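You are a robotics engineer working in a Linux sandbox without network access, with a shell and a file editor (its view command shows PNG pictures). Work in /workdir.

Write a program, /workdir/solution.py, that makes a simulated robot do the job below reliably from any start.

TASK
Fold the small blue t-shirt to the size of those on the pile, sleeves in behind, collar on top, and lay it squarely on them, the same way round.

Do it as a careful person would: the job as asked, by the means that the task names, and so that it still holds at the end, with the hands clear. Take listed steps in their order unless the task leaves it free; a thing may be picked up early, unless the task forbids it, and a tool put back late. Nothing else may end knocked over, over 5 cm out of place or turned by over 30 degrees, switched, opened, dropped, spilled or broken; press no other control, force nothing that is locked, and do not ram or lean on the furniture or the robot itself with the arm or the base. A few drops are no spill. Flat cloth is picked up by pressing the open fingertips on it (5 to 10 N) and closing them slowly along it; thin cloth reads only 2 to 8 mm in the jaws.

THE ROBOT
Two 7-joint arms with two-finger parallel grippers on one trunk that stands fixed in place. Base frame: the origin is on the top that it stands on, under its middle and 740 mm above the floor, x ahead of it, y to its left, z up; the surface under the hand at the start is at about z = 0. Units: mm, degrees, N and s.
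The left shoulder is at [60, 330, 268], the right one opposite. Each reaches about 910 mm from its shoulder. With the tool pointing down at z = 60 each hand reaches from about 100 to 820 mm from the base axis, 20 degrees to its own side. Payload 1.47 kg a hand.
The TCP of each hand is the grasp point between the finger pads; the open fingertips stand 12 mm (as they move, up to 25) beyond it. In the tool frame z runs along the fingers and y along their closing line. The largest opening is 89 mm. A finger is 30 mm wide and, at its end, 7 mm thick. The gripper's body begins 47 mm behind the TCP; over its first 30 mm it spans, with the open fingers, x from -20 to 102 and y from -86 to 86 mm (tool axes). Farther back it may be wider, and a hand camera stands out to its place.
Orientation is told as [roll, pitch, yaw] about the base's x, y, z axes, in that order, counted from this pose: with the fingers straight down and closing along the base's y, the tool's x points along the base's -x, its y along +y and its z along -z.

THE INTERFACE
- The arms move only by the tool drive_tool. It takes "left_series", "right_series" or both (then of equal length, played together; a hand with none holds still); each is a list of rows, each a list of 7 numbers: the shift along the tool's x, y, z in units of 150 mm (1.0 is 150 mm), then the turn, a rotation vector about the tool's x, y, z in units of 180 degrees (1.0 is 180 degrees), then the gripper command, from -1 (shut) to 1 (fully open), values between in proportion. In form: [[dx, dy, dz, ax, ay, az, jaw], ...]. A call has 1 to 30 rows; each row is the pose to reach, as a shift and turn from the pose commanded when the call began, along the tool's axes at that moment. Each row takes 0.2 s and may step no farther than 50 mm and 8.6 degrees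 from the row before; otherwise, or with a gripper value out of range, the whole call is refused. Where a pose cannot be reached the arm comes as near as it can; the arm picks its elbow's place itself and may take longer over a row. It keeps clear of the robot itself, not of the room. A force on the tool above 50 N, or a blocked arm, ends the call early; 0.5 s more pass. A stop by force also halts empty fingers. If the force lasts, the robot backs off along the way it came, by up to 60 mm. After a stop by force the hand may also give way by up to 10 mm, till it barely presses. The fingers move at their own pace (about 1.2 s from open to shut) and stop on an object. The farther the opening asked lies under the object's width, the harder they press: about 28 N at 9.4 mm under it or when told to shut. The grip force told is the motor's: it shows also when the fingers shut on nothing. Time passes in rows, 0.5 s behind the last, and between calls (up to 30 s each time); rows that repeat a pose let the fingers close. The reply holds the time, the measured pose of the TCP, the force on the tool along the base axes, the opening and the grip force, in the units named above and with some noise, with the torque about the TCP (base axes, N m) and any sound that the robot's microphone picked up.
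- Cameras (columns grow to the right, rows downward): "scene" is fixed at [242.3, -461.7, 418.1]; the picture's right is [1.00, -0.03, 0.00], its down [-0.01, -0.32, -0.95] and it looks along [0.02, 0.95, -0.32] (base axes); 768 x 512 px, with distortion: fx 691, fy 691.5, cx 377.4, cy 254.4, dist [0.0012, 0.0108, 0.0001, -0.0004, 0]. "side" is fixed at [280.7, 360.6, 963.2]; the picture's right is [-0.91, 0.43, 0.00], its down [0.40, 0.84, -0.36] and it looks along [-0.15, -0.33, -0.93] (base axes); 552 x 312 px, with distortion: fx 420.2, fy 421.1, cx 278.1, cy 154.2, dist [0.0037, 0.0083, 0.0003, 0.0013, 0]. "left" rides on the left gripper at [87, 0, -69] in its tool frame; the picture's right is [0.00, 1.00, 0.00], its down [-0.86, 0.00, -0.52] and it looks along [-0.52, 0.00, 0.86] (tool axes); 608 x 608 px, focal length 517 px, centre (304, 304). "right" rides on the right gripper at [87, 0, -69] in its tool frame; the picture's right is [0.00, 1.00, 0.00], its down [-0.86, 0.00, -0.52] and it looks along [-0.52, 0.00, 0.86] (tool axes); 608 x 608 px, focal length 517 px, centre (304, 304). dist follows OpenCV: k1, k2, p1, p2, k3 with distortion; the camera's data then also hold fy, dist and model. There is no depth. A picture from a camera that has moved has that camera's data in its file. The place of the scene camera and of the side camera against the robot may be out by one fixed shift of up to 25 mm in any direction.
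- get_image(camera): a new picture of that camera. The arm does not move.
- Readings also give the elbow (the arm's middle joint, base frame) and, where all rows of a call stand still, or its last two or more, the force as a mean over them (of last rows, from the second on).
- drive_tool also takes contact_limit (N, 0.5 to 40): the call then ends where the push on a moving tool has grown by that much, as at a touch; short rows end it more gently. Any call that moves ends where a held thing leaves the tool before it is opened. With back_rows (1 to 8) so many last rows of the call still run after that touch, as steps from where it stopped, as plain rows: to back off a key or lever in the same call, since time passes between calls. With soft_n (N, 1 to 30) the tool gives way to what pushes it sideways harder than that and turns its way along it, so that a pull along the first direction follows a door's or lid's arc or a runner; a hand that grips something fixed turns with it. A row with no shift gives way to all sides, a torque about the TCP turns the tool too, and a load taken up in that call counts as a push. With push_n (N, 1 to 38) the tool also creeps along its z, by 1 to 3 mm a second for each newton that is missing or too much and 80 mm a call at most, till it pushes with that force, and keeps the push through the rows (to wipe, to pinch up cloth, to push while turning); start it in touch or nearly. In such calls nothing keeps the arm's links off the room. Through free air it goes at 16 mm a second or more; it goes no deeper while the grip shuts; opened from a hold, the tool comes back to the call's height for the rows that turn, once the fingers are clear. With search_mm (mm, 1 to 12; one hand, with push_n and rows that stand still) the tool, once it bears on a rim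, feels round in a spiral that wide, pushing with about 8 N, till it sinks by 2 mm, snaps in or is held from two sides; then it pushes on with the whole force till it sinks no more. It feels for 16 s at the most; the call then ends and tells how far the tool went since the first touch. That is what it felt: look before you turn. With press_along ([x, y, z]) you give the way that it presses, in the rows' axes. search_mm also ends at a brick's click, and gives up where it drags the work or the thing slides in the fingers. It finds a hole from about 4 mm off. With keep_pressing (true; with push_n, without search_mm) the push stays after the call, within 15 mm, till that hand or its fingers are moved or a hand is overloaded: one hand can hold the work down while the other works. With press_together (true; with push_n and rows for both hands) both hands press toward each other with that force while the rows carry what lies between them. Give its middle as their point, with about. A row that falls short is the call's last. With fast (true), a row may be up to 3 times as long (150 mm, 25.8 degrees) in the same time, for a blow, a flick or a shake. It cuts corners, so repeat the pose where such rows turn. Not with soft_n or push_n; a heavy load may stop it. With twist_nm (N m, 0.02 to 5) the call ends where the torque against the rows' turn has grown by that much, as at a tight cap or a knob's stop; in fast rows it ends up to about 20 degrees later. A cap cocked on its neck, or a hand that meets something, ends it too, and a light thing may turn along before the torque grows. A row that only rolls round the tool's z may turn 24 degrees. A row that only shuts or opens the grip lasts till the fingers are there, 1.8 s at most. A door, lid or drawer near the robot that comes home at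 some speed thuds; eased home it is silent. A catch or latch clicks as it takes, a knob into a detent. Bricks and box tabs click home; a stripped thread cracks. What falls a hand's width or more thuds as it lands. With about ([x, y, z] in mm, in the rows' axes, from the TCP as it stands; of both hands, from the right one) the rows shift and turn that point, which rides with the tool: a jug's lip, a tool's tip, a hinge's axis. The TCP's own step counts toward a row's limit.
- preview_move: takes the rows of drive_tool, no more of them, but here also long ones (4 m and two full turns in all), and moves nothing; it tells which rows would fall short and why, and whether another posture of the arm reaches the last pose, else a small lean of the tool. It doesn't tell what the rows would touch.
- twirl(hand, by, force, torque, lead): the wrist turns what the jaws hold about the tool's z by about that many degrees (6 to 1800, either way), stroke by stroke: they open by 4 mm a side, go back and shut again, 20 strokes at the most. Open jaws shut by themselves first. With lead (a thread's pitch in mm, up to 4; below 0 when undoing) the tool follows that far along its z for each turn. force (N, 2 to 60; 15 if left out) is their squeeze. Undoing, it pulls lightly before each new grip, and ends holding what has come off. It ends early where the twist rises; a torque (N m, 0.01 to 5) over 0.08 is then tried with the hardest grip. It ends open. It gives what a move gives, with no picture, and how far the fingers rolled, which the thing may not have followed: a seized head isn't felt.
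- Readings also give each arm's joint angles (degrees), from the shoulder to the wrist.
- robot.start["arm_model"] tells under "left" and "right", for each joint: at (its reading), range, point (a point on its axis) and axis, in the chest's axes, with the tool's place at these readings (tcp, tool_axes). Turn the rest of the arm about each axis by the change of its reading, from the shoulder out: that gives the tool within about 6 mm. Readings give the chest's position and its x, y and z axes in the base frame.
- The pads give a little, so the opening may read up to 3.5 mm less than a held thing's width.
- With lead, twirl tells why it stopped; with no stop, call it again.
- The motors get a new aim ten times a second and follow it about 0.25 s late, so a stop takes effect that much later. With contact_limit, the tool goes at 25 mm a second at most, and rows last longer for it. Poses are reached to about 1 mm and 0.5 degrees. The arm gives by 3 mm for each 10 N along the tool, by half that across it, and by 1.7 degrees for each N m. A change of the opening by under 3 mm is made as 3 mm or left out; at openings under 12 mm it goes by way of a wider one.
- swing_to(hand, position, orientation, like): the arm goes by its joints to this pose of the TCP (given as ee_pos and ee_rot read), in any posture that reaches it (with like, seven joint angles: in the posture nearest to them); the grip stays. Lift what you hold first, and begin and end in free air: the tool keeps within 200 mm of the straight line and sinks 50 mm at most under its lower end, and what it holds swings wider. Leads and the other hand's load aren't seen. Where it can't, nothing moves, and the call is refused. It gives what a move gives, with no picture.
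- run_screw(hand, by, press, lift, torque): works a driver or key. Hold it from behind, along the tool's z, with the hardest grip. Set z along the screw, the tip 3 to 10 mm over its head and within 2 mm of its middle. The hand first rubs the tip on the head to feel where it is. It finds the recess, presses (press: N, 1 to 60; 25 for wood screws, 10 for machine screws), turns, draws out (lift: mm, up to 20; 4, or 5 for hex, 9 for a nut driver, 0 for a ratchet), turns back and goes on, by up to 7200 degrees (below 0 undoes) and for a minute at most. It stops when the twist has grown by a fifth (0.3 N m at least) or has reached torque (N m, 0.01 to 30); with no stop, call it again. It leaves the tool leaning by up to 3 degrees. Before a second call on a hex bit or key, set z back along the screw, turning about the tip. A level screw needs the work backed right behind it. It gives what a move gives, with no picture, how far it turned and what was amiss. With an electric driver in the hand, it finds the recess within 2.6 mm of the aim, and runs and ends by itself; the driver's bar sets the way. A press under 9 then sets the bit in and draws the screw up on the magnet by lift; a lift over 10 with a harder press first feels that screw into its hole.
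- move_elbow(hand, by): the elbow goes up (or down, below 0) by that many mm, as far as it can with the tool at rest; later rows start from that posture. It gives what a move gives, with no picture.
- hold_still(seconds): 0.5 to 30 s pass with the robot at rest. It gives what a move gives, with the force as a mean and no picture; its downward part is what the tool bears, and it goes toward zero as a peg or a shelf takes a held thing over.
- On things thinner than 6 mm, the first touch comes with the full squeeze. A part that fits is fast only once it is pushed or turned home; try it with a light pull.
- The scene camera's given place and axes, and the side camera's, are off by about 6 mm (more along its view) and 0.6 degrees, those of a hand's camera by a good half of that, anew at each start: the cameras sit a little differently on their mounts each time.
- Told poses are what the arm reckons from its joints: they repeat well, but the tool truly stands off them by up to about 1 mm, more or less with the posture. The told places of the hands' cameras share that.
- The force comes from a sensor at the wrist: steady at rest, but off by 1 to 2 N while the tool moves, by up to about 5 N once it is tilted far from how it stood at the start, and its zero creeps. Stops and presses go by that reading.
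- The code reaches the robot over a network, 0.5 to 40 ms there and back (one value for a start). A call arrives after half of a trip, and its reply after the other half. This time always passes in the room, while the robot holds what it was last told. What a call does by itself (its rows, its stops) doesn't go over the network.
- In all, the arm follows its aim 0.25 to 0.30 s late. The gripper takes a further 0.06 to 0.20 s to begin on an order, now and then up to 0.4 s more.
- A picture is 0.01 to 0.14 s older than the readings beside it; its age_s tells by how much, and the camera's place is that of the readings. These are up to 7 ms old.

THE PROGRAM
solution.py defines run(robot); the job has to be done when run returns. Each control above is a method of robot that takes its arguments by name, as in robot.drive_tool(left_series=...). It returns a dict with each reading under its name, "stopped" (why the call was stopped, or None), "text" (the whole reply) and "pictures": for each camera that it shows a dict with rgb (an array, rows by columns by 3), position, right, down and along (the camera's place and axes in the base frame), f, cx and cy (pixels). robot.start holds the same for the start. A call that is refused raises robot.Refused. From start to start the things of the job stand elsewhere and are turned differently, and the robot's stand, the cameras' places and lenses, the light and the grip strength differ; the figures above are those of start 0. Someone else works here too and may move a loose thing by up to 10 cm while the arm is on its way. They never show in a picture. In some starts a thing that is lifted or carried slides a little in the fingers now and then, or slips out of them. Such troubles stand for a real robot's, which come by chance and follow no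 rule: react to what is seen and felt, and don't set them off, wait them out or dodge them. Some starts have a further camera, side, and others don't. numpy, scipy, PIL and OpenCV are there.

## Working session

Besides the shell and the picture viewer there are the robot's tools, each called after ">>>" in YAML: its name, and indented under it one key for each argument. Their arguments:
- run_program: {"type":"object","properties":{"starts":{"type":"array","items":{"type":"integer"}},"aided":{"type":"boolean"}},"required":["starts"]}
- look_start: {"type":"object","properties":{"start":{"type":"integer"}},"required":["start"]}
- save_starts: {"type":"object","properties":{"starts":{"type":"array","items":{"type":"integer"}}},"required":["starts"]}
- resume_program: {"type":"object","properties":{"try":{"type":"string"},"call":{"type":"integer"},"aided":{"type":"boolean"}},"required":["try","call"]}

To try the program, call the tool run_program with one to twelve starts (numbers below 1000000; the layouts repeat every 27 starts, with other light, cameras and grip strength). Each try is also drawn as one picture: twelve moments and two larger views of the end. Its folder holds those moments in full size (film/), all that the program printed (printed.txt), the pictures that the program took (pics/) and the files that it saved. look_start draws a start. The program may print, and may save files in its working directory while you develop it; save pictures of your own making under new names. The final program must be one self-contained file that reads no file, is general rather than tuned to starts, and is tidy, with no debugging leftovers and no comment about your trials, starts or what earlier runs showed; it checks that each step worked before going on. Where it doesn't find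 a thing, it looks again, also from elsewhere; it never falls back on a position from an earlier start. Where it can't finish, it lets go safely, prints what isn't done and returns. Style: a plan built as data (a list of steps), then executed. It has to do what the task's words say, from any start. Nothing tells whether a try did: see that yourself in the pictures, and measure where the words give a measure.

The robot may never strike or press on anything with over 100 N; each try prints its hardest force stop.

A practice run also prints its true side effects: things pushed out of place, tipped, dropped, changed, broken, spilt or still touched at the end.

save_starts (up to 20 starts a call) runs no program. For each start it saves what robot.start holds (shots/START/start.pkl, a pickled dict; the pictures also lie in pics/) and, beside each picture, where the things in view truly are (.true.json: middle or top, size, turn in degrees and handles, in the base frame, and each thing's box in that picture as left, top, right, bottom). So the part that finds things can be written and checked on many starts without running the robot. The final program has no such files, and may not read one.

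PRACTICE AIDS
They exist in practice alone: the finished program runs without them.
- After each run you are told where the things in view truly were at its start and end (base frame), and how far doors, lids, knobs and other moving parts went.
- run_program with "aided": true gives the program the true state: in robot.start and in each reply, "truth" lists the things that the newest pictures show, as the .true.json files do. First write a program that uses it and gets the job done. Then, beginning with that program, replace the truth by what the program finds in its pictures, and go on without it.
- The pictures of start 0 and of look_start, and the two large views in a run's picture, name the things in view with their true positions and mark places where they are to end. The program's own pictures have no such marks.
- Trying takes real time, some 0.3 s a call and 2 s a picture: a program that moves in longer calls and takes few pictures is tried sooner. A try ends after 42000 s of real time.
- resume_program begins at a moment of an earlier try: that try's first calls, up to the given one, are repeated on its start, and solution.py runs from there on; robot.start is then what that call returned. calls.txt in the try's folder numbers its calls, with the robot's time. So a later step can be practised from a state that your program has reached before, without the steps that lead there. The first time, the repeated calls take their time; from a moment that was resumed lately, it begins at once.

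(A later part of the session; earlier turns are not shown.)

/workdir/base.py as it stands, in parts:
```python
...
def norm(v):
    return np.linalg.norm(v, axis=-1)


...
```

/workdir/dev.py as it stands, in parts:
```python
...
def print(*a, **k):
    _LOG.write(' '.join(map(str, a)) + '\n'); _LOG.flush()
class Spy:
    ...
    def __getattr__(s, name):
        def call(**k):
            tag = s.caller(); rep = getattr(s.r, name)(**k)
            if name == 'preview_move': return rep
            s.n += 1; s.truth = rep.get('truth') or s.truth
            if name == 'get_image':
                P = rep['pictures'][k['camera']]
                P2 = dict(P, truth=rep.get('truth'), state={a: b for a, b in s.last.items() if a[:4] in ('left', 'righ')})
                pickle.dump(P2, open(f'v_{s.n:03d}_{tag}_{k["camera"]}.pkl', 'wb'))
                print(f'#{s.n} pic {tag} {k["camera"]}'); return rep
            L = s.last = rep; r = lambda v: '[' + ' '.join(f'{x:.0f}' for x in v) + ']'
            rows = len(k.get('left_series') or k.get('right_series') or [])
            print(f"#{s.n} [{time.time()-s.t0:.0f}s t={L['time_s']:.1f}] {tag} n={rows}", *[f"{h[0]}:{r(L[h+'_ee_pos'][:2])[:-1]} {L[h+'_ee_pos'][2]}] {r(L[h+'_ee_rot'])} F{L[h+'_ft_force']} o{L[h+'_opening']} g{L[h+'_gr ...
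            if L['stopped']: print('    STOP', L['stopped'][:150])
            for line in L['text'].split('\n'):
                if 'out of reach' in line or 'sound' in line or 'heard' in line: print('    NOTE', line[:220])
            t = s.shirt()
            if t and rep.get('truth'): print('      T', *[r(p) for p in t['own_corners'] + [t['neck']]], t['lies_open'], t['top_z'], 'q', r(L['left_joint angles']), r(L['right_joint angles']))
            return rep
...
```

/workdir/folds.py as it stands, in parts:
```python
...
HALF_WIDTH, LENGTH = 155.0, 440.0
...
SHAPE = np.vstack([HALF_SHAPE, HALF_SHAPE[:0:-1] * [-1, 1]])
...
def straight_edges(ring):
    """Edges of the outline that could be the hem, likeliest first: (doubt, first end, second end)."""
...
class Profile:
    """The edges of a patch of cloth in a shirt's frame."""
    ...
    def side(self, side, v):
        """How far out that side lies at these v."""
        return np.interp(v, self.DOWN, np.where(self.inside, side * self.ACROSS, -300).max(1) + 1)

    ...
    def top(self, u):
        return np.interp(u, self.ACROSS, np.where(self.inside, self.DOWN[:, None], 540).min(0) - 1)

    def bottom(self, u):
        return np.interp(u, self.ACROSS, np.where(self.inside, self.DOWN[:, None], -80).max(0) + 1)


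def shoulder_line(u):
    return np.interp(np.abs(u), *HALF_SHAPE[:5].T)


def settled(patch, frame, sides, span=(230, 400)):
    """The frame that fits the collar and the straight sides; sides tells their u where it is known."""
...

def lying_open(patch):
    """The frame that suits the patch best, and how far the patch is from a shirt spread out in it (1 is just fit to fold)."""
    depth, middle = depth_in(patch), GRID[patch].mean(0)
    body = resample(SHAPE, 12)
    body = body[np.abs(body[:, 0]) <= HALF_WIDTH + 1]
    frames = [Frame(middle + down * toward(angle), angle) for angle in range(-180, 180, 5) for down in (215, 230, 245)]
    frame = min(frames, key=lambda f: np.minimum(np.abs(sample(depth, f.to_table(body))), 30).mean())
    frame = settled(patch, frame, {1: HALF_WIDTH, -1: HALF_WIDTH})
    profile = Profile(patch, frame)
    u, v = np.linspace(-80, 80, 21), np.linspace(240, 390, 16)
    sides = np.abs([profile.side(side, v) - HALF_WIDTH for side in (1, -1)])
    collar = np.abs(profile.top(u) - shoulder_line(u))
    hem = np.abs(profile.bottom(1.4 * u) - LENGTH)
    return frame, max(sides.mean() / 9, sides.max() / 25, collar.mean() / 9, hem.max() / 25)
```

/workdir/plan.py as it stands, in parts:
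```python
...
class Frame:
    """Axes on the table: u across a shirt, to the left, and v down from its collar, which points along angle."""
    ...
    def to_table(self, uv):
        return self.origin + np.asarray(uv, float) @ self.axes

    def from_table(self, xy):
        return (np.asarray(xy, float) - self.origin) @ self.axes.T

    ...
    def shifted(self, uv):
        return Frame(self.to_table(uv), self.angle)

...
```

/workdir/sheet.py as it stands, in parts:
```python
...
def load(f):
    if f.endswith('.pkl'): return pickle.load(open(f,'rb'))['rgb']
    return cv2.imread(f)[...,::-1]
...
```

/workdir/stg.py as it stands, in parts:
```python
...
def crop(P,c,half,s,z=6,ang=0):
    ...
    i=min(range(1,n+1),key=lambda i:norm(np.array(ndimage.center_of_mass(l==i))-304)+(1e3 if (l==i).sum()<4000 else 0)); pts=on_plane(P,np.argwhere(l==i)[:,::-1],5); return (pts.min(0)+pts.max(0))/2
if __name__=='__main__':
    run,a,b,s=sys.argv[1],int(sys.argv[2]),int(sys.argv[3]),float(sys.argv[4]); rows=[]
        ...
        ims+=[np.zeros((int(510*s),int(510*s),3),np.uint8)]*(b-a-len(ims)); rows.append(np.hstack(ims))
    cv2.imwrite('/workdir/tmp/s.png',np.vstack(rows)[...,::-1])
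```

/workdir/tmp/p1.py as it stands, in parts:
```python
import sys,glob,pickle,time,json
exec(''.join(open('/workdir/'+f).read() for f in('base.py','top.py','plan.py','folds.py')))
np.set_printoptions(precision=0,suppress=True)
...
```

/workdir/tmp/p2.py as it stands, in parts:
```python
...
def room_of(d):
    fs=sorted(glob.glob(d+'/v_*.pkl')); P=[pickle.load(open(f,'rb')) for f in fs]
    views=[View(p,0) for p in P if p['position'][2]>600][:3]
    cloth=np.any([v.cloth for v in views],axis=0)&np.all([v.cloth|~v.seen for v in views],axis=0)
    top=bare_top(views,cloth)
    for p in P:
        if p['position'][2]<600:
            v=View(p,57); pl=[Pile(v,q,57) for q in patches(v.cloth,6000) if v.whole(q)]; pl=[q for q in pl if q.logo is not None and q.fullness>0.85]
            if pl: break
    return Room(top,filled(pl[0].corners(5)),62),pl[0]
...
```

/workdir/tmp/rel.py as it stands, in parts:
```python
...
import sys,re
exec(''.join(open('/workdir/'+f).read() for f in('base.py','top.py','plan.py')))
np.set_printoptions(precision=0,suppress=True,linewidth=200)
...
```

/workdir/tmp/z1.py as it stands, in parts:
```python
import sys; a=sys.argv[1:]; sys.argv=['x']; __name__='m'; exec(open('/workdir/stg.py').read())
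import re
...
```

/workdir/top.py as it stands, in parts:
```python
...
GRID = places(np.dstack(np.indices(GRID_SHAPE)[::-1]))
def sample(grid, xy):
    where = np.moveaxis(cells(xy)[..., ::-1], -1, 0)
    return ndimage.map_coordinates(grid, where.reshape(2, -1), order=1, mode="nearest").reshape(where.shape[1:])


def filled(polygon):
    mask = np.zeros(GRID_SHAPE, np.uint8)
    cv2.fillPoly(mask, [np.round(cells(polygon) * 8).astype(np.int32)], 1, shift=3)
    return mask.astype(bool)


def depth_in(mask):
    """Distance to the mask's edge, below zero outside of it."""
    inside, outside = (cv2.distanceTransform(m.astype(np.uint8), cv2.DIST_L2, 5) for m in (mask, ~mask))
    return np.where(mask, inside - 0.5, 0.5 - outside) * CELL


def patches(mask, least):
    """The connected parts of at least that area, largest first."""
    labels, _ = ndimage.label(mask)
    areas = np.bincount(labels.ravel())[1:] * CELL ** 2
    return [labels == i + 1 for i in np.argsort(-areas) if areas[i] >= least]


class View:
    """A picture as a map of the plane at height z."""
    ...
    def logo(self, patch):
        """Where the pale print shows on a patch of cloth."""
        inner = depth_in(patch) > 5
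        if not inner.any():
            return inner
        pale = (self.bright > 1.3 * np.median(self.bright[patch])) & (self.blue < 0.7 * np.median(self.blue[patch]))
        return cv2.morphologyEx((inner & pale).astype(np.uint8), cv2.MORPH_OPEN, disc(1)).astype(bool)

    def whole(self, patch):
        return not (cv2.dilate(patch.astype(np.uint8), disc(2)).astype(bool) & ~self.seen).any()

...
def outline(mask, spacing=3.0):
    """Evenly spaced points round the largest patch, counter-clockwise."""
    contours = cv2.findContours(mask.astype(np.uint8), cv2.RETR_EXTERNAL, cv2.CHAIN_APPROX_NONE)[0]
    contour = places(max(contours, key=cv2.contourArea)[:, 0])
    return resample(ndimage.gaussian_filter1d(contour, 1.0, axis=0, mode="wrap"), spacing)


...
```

```bash
cd /workdir; for s in 24 12 18 21 22 3 9 15 0 11 5; do echo == $s; grep -n 'PREVIEW\|NOTE\|^SITE\|^STATE' runs/014_start$s/log.txt | grep -v 'misfit [1-9][0-9]' | cut -c1-190; done; sed -n '/STEP fold one/,$p' runs/014_start0/log.txt | cut -c1-240 | head -14; sed -n '/STEP fold one/,$p' runs/014_start11/log.txt | cut -c1-240 | head -12
```

```text
== 24
22:SITE [582.   80.6] 9.27871484694458 [11.2 20.  21.8 16.5]
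78:STATE 138236 down False [578.8  82.6] 10 misfit 0.46 sleeves 68.0
84:PREVIEW right hand would fall short: row 3 (row 3: the arm would meet the robot's body; short by 27.0 mm and 38.0 degrees; another posture of the arm reaches the last pose)
85:PREVIEW right hand would fall short: row 5 (row 5: the arm would meet the robot's body; short by 27.0 mm and 38.0 degrees; another posture of the arm reaches the last pose)
86:PREVIEW right hand would fall short: row 3, 4, 5 (row 3: the arm would meet the robot's body; short by 27.0 mm and 38.0 degrees; another posture of the arm reaches the last pose)
87:PREVIEW right hand would fall short: row 4 (row 4: the arm would meet the robot's body; short by 27.0 mm and 38.0 degrees; another posture of the arm reaches the last pose)
88:PREVIEW right hand would fall short: row 5 (row 5: the arm would meet the robot's body; short by 27.0 mm and 38.0 degrees; another posture of the arm reaches the last pose)
99:PREVIEW right hand would fall short: row 3 (row 3: the arm would meet the robot's body; short by 34.0 mm and 58.0 degrees; another posture of the arm reaches the last pose)
100:PREVIEW right hand would fall short: row 5 (row 5: the arm would meet the robot's body; short by 34.0 mm and 58.0 degrees; another posture of the arm reaches the last pose)
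101:PREVIEW right hand would fall short: row 3, 4, 5 (row 3: the arm would meet the robot's body; short by 34.0 mm and 58.0 degrees; another posture of the arm reaches the last pose)
102:PREVIEW right hand would fall short: row 3, 4 (row 3: the arm would meet the robot's body; short by 34.0 mm and 58.0 degrees; another posture of the arm reaches the last pose)
103:PREVIEW right hand would fall short: row 5, 6 (row 5: the arm would meet the robot's body; short by 34.0 mm and 58.0 degrees; another posture of the arm reaches the last pose)
== 12
22:SITE [613. -30.] 0.0 [11.5 25.  25.  25. ]
78:STATE 130432 down False [615.8 -21.2] 2 misfit 0.54 sleeves 38.0
102:PREVIEW right hand would fall short: row 3 (row 3: the arm would meet the robot's body; short by 14.0 mm and 26.0 degrees; another posture of the arm reaches the last pose)
103:PREVIEW right hand would fall short: row 4 (row 4: the arm would meet the robot's body; short by 14.0 mm and 26.0 degrees; another posture of the arm reaches the last pose)
104:PREVIEW right hand would fall short: row 3, 4 (row 3: the arm would meet the robot's body; short by 14.0 mm and 26.0 degrees; another posture of the arm reaches the last pose)
105:PREVIEW right hand would fall short: row 4 (row 4: the arm would meet the robot's body; short by 15.0 mm and 25.0 degrees; another posture of the arm reaches the last pose)
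106:PREVIEW right hand would fall short: row 5 (row 5: the arm would meet the robot's body; short by 15.0 mm and 25.0 degrees; another posture of the arm reaches the last pose)
117:PREVIEW right hand would fall short: row 3 (row 3: the arm would meet the robot's body; short by 32.0 mm and 64.0 degrees; another posture of the arm reaches the last pose)
118:PREVIEW right hand would fall short: row 5 (row 5: the arm would meet the robot's body; short by 32.0 mm and 64.0 degrees; another posture of the arm reaches the last pose)
119:PREVIEW right hand would fall short: row 3, 4, 5 (row 3: the arm would meet the robot's body; short by 32.0 mm and 64.0 degrees; another posture of the arm reaches the last pose)
120:PREVIEW right hand would fall short: row 3, 4 (row 3: the arm would meet the robot's body; short by 32.0 mm and 64.0 degrees; another posture of the arm reaches the last pose)
121:PREVIEW right hand would fall short: row 5, 6 (row 5: the arm would meet the robot's body; short by 32.0 mm and 64.0 degrees; another posture of the arm reaches the last pose)
== 18
22:SITE [601.9 163.5] 14.951483374506747 [11.2 21.8 12.5 25. ]
53:PREVIEW left hand would fall short: row 9 (row 9: the arm would meet the robot's body; short by 17.0 mm and 10.0 degrees; another posture of the arm reaches the last pose)
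76:STATE 124580 down False [350.5 317.1] 95 misfit 5.12 sleeves 42.0
81:PREVIEW left hand would fall short: row 9 (row 9: the arm would meet the robot's body; short by 17.0 mm and 10.0 degrees; another posture of the arm reaches the last pose)
105:STATE 124080 up True [309.2 327.5] 98 misfit 4.64 sleeves 34.0
110:PREVIEW left hand would fall short: row 9 (row 9: the arm would meet the robot's body; short by 17.0 mm and 11.0 degrees; another posture of the arm reaches the last pose)
132:STATE 96508 down False [129.3  97.5] -169 misfit 4.32 sleeves -46.0
== 21
22:SITE [617.1 -22.5] 4.676001858408404 [11.5 19.4 25.  22.5]
74:STATE 126004 down False [621.1 -25.3] 5 misfit 0.53 sleeves 30.0
== 22
22:SITE [569.4 142.3] 17.491956085115866 [11.2 11.  21.8 25. ]
74:STATE 110444 down False [132.4  91.6] -184 misfit 1.96 sleeves -64.0
76:SITE [167.  30.] 180.0 [25. 25. 25. 25.]
100:STATE 132892 down False [590.6 165.5] 26 misfit 1.18 sleeves 58.0
127:STATE 140532 up True [153.8  39.1] -181 misfit 0.48 sleeves 68.0
== 3
22:SITE [600.  133.1] 13.682655130064372 [11.2 25.  25.  25. ]
78:STATE 133148 down False [591.9 141.1] 15 misfit 0.5 sleeves 46.0
== 9
22:SITE [569.1  90.7] -42.797564754315175 [11.2 11.3 15.  13.3]
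27:PREVIEW right hand would fall short: row 9 (row 9: the arm would meet the robot's body; short by 8.0 mm and 5.0 degrees; no clear posture reaches the last pose from here)
41:    NOTE right hand out of reach, approached as far as the arm can: row 7 (row 7: the arm would meet the other arm; short by 30.0 mm and 0.0 degrees)
55:PREVIEW right hand would fall short: row 9 (row 9: the arm would meet the robot's body; short by 5.0 mm and 4.0 degrees; no clear posture reaches the last pose from here)
70:PREVIEW right hand would fall short: row 1 (row 1: the arm would meet the other arm; short by 307.0 mm and 23.0 degrees; another posture of the arm reaches the last pose)
78:STATE 141784 down False [584.4  84.9] -42 misfit 0.47 sleeves 80.0
== 15
22:SITE [486.  187.1] 19.979394780445848 [11.5 -5.5  0.  -5.6]
76:STATE 138564 down False [462.1 199.9] 22 misfit 0.76 sleeves 72.0
104:STATE 143608 down False [487.1 194.7] 21 misfit 0.52 sleeves 48.0
133:STATE 130472 up True [ 31. 127.] 177 misfit 1.26 sleeves 36.0
== 0
22:SITE [623.8 180.1] -0.907911850305263 [-0.3 -2.3 15.   8.9]
50:STATE 95760 up True [246.6 377.8] 103 misfit 9.04 sleeves -10.0
76:STATE 139372 down False [634.6 188. ] 0 misfit 0.48 sleeves 72.0
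82:PREVIEW right hand would fall short: row 5 (row 5: joint 7 at its end (1 is at the shoulder); short by 43.0 mm and 51.0 degrees; another posture of the arm reaches the last pose)
83:PREVIEW right hand would fall short: row 4 (row 4: joint 7 at its end (1 is at the shoulder); short by 43.0 mm and 51.0 degrees; another posture of the arm reaches the last pose)
84:PREVIEW right hand would fall short: row 3 (row 3: joint 7 at its end (1 is at the shoulder); short by 43.0 mm and 51.0 degrees; another posture of the arm reaches the last pose)
85:PREVIEW right hand would fall short: row 5 (row 5: joint 7 at its end (1 is at the shoulder); short by 43.0 mm and 51.0 degrees; another posture of the arm reaches the last pose)
86:PREVIEW right hand would fall short: row 5 (row 5: joint 7 at its end (1 is at the shoulder); short by 43.0 mm and 51.0 degrees; another posture of the arm reaches the last pose)
89:PREVIEW right hand would fall short: row 1, 2, 3, 4, 5, 6 (row 1: the arm would meet the robot's body; short by 46.0 mm and 0.0 degrees; another posture of the arm reaches the last pose)
91:    NOTE right hand out of reach, approached as far as the arm can: row 3 (row 3: the arm would meet the robot's body; short by 33.0 mm and 0.0 degrees)
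== 11
22:SITE [637.1 165.7] -44.93653518867265 [7.8 6.5 5.  5. ]
72:STATE 131480 down False [648.3 192.9] -41 misfit 0.63 sleeves 50.0
96:STATE 143056 down False [651.8 153. ] -45 misfit 0.6 sleeves 68.0
== 5
22:SITE [660.3 230.1] -18.577426817523904 [ 4.  12.5 15.  15. ]
72:STATE 131372 down False [666.3 206.3] -21 misfit 0.49 sleeves 22.0
94:PREVIEW right hand would fall short: row 3 (row 3: joint 7 at its end (1 is at the shoulder); short by 3.0 mm and 5.0 degrees; another posture of the arm reaches the last pose)
95:PREVIEW right hand would fall short: row 5 (row 5: joint 7 at its end (1 is at the shoulder); short by 3.0 mm and 5.0 degrees; another posture of the arm reaches the last pose)
96:PREVIEW right hand would fall short: row 3, 4, 5 (row 3: joint 7 at its end (1 is at the shoulder); short by 3.0 mm and 5.0 degrees; another posture of the arm reaches the last pose)
97:PREVIEW right hand would fall short: row 4 (row 4: joint 7 at its end (1 is at the shoulder); short by 3.0 mm and 5.0 degrees; another posture of the arm reaches the last pose)
98:PREVIEW right hand would fall short: row 5 (row 5: joint 7 at its end (1 is at the shoulder); short by 3.0 mm and 5.0 degrees; another posture of the arm reaches the last pose)
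109:PREVIEW right hand would fall short: row 3 (row 3: the arm would meet the robot's body; short by 57.0 mm and 84.0 degrees; another posture of the arm reaches the last pose)
110:PREVIEW right hand would fall short: row 5 (row 5: the arm would meet the robot's body; short by 57.0 mm and 84.0 degrees; another posture of the arm reaches the last pose)
111:PREVIEW right hand would fall short: row 3, 4, 5 (row 3: the arm would meet the robot's body; short by 57.0 mm and 84.0 degrees; another posture of the arm reaches the last pose)
112:PREVIEW right hand would fall short: row 3, 4 (row 3: the arm would meet the robot's body; short by 57.0 mm and 84.0 degrees; another posture of the arm reaches the last pose)
113:PREVIEW right hand would fall short: row 5, 6 (row 5: the arm would meet the robot's body; short by 57.0 mm and 84.0 degrees; another posture of the arm reaches the last pose)
STEP fold one side and its sleeve in
SIDE 1 crease 92.93049473077097 cuff [223. 118.] corner 150.0 437.0
FIT 16 {'left': [[516, 404, 24, 0, 0, 0, 0], [517, 156, 40, 0, 0, 0, 30]], 'right': [[222, 330, 26, 180, -10, 0, 0], [218, 220, 38, 180, 0, 0, 30]]}
PREVIEW right hand would fall short: row 5 (row 5: joint 7 at its end (1 is at the shoulder); short by 43.0 mm and 51.0 degrees; another posture of the arm reaches the last pose)
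PREVIEW right hand would fall short: row 4 (row 4: joint 7 at its end (1 is at the shoulder); short by 43.0 mm and 51.0 degrees; another posture of the arm reaches the last pose)
PREVIEW right hand would fall short: row 3 (row 3: joint 7 at its end (1 is at the shoulder); short by 43.0 mm and 51.0 degrees; another posture of the arm reaches the last pose)
PREVIEW right hand would fall short: row 5 (row 5: joint 7 at its end (1 is at the shoulder); short by 43.0 mm and 51.0 degrees; another posture of the arm reaches the last pose)
PREVIEW right hand would fall short: row 5 (row 5: joint 7 at its end (1 is at the shoulder); short by 43.0 mm and 51.0 degrees; another posture of the arm reaches the last pose)
#35 [1515s t=74.1] travel n=15 l:[515 406 134.3] [-0 -0 -180] F[0.1, 0.0, 0.2] o42.4 g0.1 r:[221 330 136.4] [-0 10 0] F[-0.5, -0.1, -0.8] o42.1 g0.0
      T [218 52 18] [215 320 9] [549 421 6] [522 -13 4] [628 193 2] 0.93 25.0 q [10 6 -20 127 2 48 -11] [58 57 33 52 -17 79 -99]
PREVIEW right hand would fall short: row 1, 2, 3, 4, 5, 6 (row 1: the arm would meet the robot's body; short by 46.0 mm and 0.0 degrees; another posture of the arm reaches the last pose)
#36 [1529s t=75.6] pinch n=3 l:[514 406 34.9] [-0 -0 -180] F[-0.4, -0.1, 0.6] o42.4 g0.1 r:[221 330 71.3] [0 10 0] F[-0.1, -0.6, -0.2] o42.4 g0.0
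    NOTE right hand out of reach, approached as far as the arm can: row 3 (row 3: the arm would meet the robot's body; short by 33.0 mm and 0.0 degrees)
      T [218 52 18] [215 320 9] [549 421 6] [522 -13 4] [628 193 2] 0.93 25.0 q [2 18 -12 131 6 32 -14] [56 60 32 58 -19 70 -98]
STEP fold one side and its sleeve in
SIDE 1 crease 92.31120656542465 cuff [225. 130.] corner 159.0 427.0
FIT 15 {'left': [[702, 399, 28, -45, 14, -14, 0], [528, 214, 40, -45, 0, 0, 30]]}
#51 [2293s t=123.8] travel n=6 l:[696 404 136.7] [0 20 135] F[0.2, 0.0, 0.4] o41.7 g0.1 r:[310 -330 479.8] [0 0 -180] F[0.1, 0.2, 0.2] o88.5 g0.0
      T [226 335 12] [458 557 9] [735 381 6] [407 46 16] [638 147 2] 0.98 23.0 q [-7 31 -5 94 27 47 -73] [2 -35 -1 105 -1 110 1]
#52 [2345s t=125.8] pinch n=3 l:[698 401 36.5] [0 20 135] F[0.2, -0.1, 0.7] o41.7 g0.0
      T [226 335 12] [458 557 9] [734 381 6] [407 46 16] [638 147 2] 0.98 23.0 q [-8 41 -2 95 30 36 -78] [2 -35 -1 105 -1 110 1]
#53 [2450s t=128.3] pinch n=5 l:[702 398 29.9] [0 20 135] F[-1.1, -0.4, 6.1] o0.0 g21.9
      T [227 335 12] [458 558 8] [745 375 7] [407 46 16] [638 147 2] 0.99 24.0 q [-8 42 -1 95 30 36 -78] [2 -35 -1 105 -1 110 1]
CRASH Traceback (most recent call last):
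  File "solution.py", line 1232, in run
    _run(Spy(robot))
```

```bash
cd /workdir; cat > tmp/coll.py <<'E'
import glob,pickle,re,sys
exec(''.join(open('/workdir/'+f).read() for f in('base.py','top.py','plan.py','folds.py')))
out=[]
for d in sorted(glob.glob('/workdir/runs/0*_start*')):
    r=int(d.split('/')[-1][:3])
    if r<6 or r==13: continue
    for f in sorted(glob.glob(d+'/v_*.pkl')):
        if 'survey' in f or 'pile' in f or 'scene' in f or 'side' in f.split('_')[-1]: continue
        P=pickle.load(open(f,'rb')); T=[t for t in P.get('truth') or [] if t['name'].startswith('small')]
        if not T or P['along'][2]>-0.9: continue
        t=T[0]
        if t['lies_open']<0.3 or t['top_z']>70: continue
        V=View(P,5); ps=patches(V.cloth,9000)
        if not ps: continue
        p=min(ps,key=lambda p:norm(GRID[p].mean(0)-t['centre'][:2]))
        if not V.whole(p): continue
        piles=[x for x in P['truth'] if x['name'].startswith('folded')]
        if any(sample(p.astype(np.float32),np.array([x['centre'][:2]]))[0]>0.5 for x in piles): continue
        lg=V.logo(p)
        out.append(dict(f=f,patch=np.packbits(p),t=t,logo=GRID[lg].mean(0) if lg.sum()*4>250 else None,la=lg.sum()*4))
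pickle.dump(out,open('/workdir/tmp/states.pkl','wb')); print(len(out))
E
time python3 tmp/coll.py
```

```text
172
real	0m10.816s
user	0m9.799s
sys	0m0.989s
```

```bash
cd /workdir; python3 - <<'E'
s=open('folds.py').read()
a=s.index('def lying_open(patch):')
s=s[:a]+'''def best_match(patch):
    """The frame in which most of the patch's outline follows that of a flat shirt, and the share that does."""
    home = Frame((600, 0), 0)
    depth = depth_in(filled(home.to_table(SHAPE)))
    sleeves = filled(home.to_table([(-270, 50), (270, 50), (230, 225), (-230, 225)]))
    reward = np.exp(-(depth / 10) ** 2) - np.clip(-depth / 30 - 0.4, 0, 1) * np.where(sleeves, 0.3, 1.5)
    ring, middle = outline(patch, 10.0), GRID[patch].mean(0)
    middles = np.array(list(product(range(-84, 85, 12), range(140, 321, 12))))
    matches = []
    for angle in range(-180, 180, 4):
        scores = sample(reward, home.to_table(Frame(middle, angle).from_table(ring) + middles[:, None])).mean(1)
        matches.append((scores.max(), Frame(middle, angle).shifted(-middles[scores.argmax()])))
    share, frame = max(matches, key=lambda match: match[0])
    return frame, share


def lying_open(patch, frame):
    """The frame, refined, and how far the patch is from a shirt spread out in it (1 is just fit to fold)."""
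    frame = settled(patch, frame, {1: HALF_WIDTH, -1: HALF_WIDTH})
    profile = Profile(patch, frame)
    u, v = np.linspace(-80, 80, 21), np.linspace(240, 390, 16)
    sides = np.abs([profile.side(side, v) - HALF_WIDTH for side in (1, -1)])
    collar = np.abs(profile.top(u) - shoulder_line(u))
    hem = np.abs(profile.bottom(1.4 * u) - LENGTH)
    return frame, max(sides.mean() / 9, sides.max() / 25, collar.mean() / 9, hem.max() / 25)
'''
open('folds.py','w').write(s)
E
cat > tmp/ev.py <<'E'
import glob,pickle,re,sys,time
exec(''.join(open('/workdir/'+f).read() for f in('base.py','top.py','plan.py','folds.py')))
S=pickle.load(open('/workdir/tmp/states.pkl','rb')); R=[]
for e in S:
    p=np.unpackbits(e['patch'])[:500*900].reshape(500,900).astype(bool); t=e['t']; c=np.array(t['own_corners'])[:,:2]; N=np.array(t['neck'][:2])
    log=open('/'.join(e['f'].split('/')[:-1])+'/log.txt').read() if glob.glob('/'.join(e['f'].split('/')[:-1])+'/log.txt') else ''
    if norm(c[2]-c[3])<180 and norm(c[0]-c[1])<200: continue
    t0=time.time(); f,share=best_match(p); dt=time.time()-t0
    mis=lying_open(p,f)[1]
    hem=min(norm(f.to_table([(155,440),(-155,440)])[::k]-c[:2]).max() for k in(1,-1)); neck=norm(f.origin-N)
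    R.append((e,f.origin,f.angle,share,mis,hem,neck))
pickle.dump(R,open('/workdir/tmp/ev.pkl','wb'))
print(dt,len(R))
for lo,hi in((0,.3),(.3,.4),(.4,.5),(.5,.6),(.6,.7),(.7,1)):
    x=[r for r in R if lo<=r[3]<hi]; print(lo,hi,len(x),'hem ok',sum(r[5]<50 for r in x),'neck ok',sum(r[6]<40 for r in x),'either',sum(r[5]<50 or r[6]<40 for r in x),'flat',sum(r[4]<1 for r in x))
E
time python3 tmp/ev.py
```

```text
0.1477651596069336 139
0 0.3 1 hem ok 0 neck ok 0 either 0 flat 0
0.3 0.4 32 hem ok 8 neck ok 2 either 10 flat 0
0.4 0.5 44 hem ok 35 neck ok 14 either 42 flat 3
0.5 0.6 29 hem ok 23 neck ok 23 either 29 flat 12
0.6 0.7 22 hem ok 19 neck ok 22 either 22 flat 20
0.7 1 10 hem ok 10 neck ok 10 either 10 flat 10
real	0m23.325s
user	0m23.021s
sys	0m0.504s
```

```bash
cd /workdir; cat > tmp/ev2.py <<'E'
import glob,pickle,re,sys,time
exec(''.join(open('/workdir/'+f).read() for f in('base.py','top.py','plan.py','folds.py'))); exec(open('/workdir/stg.py').read().split("if __name__")[0].split('\n',3)[3])
R=pickle.load(open('/workdir/tmp/ev.pkl','rb')); ims=[]; std=0
for e,o,a,share,mis,hem,neck in sorted(R,key=lambda r:r[3]):
    if mis<1: continue
    p=np.unpackbits(e['patch'])[:500*900].reshape(500,900).astype(bool); ring=outline(p); H=straight_edges(ring); c=np.array(e['t']['own_corners'])[:,:2]
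    good=H and min(norm(np.array(H[0][1:])[::k]-c[:2]).max() for k in(1,-1))<35
    if good: std+=1; continue
    P=pickle.load(open(e['f'],'rb')); m=GRID[p].mean(0); s=0.38; im=crop(P,m,(300,300),s); q=lambda xy:((300-(xy-m))[...,::-1]*s).astype(np.int32)
    cv2.polylines(im,[q(Frame(o,a).to_table(SHAPE))],True,(255,0,0),1)
    for i,h in enumerate(H[:2]): cv2.polylines(im,[q(np.array(h[1:]))],False,(0,255,0),2-i)
    cv2.putText(im,f"{e['f'].split('/')[-2].replace('_start','/')[1:]}#{e['f'].split('/')[-1][3:5]} s{share:.2f} m{mis:.1f}",(2,12),0,0.42,(200,0,0),1); ims.append(im)
print(len(ims),'shown; hem found in',std)
ims+=[ims[0]*0]*(-len(ims)%8)
cv2.imwrite('/workdir/tmp/s.png',np.vstack([np.hstack(ims[i:i+8]) for i in range(0,len(ims),8)])[...,::-1])
E
rm -f tmp/s.png; python3 tmp/ev2.py
```

```text
30 shown; hem found in 64
```

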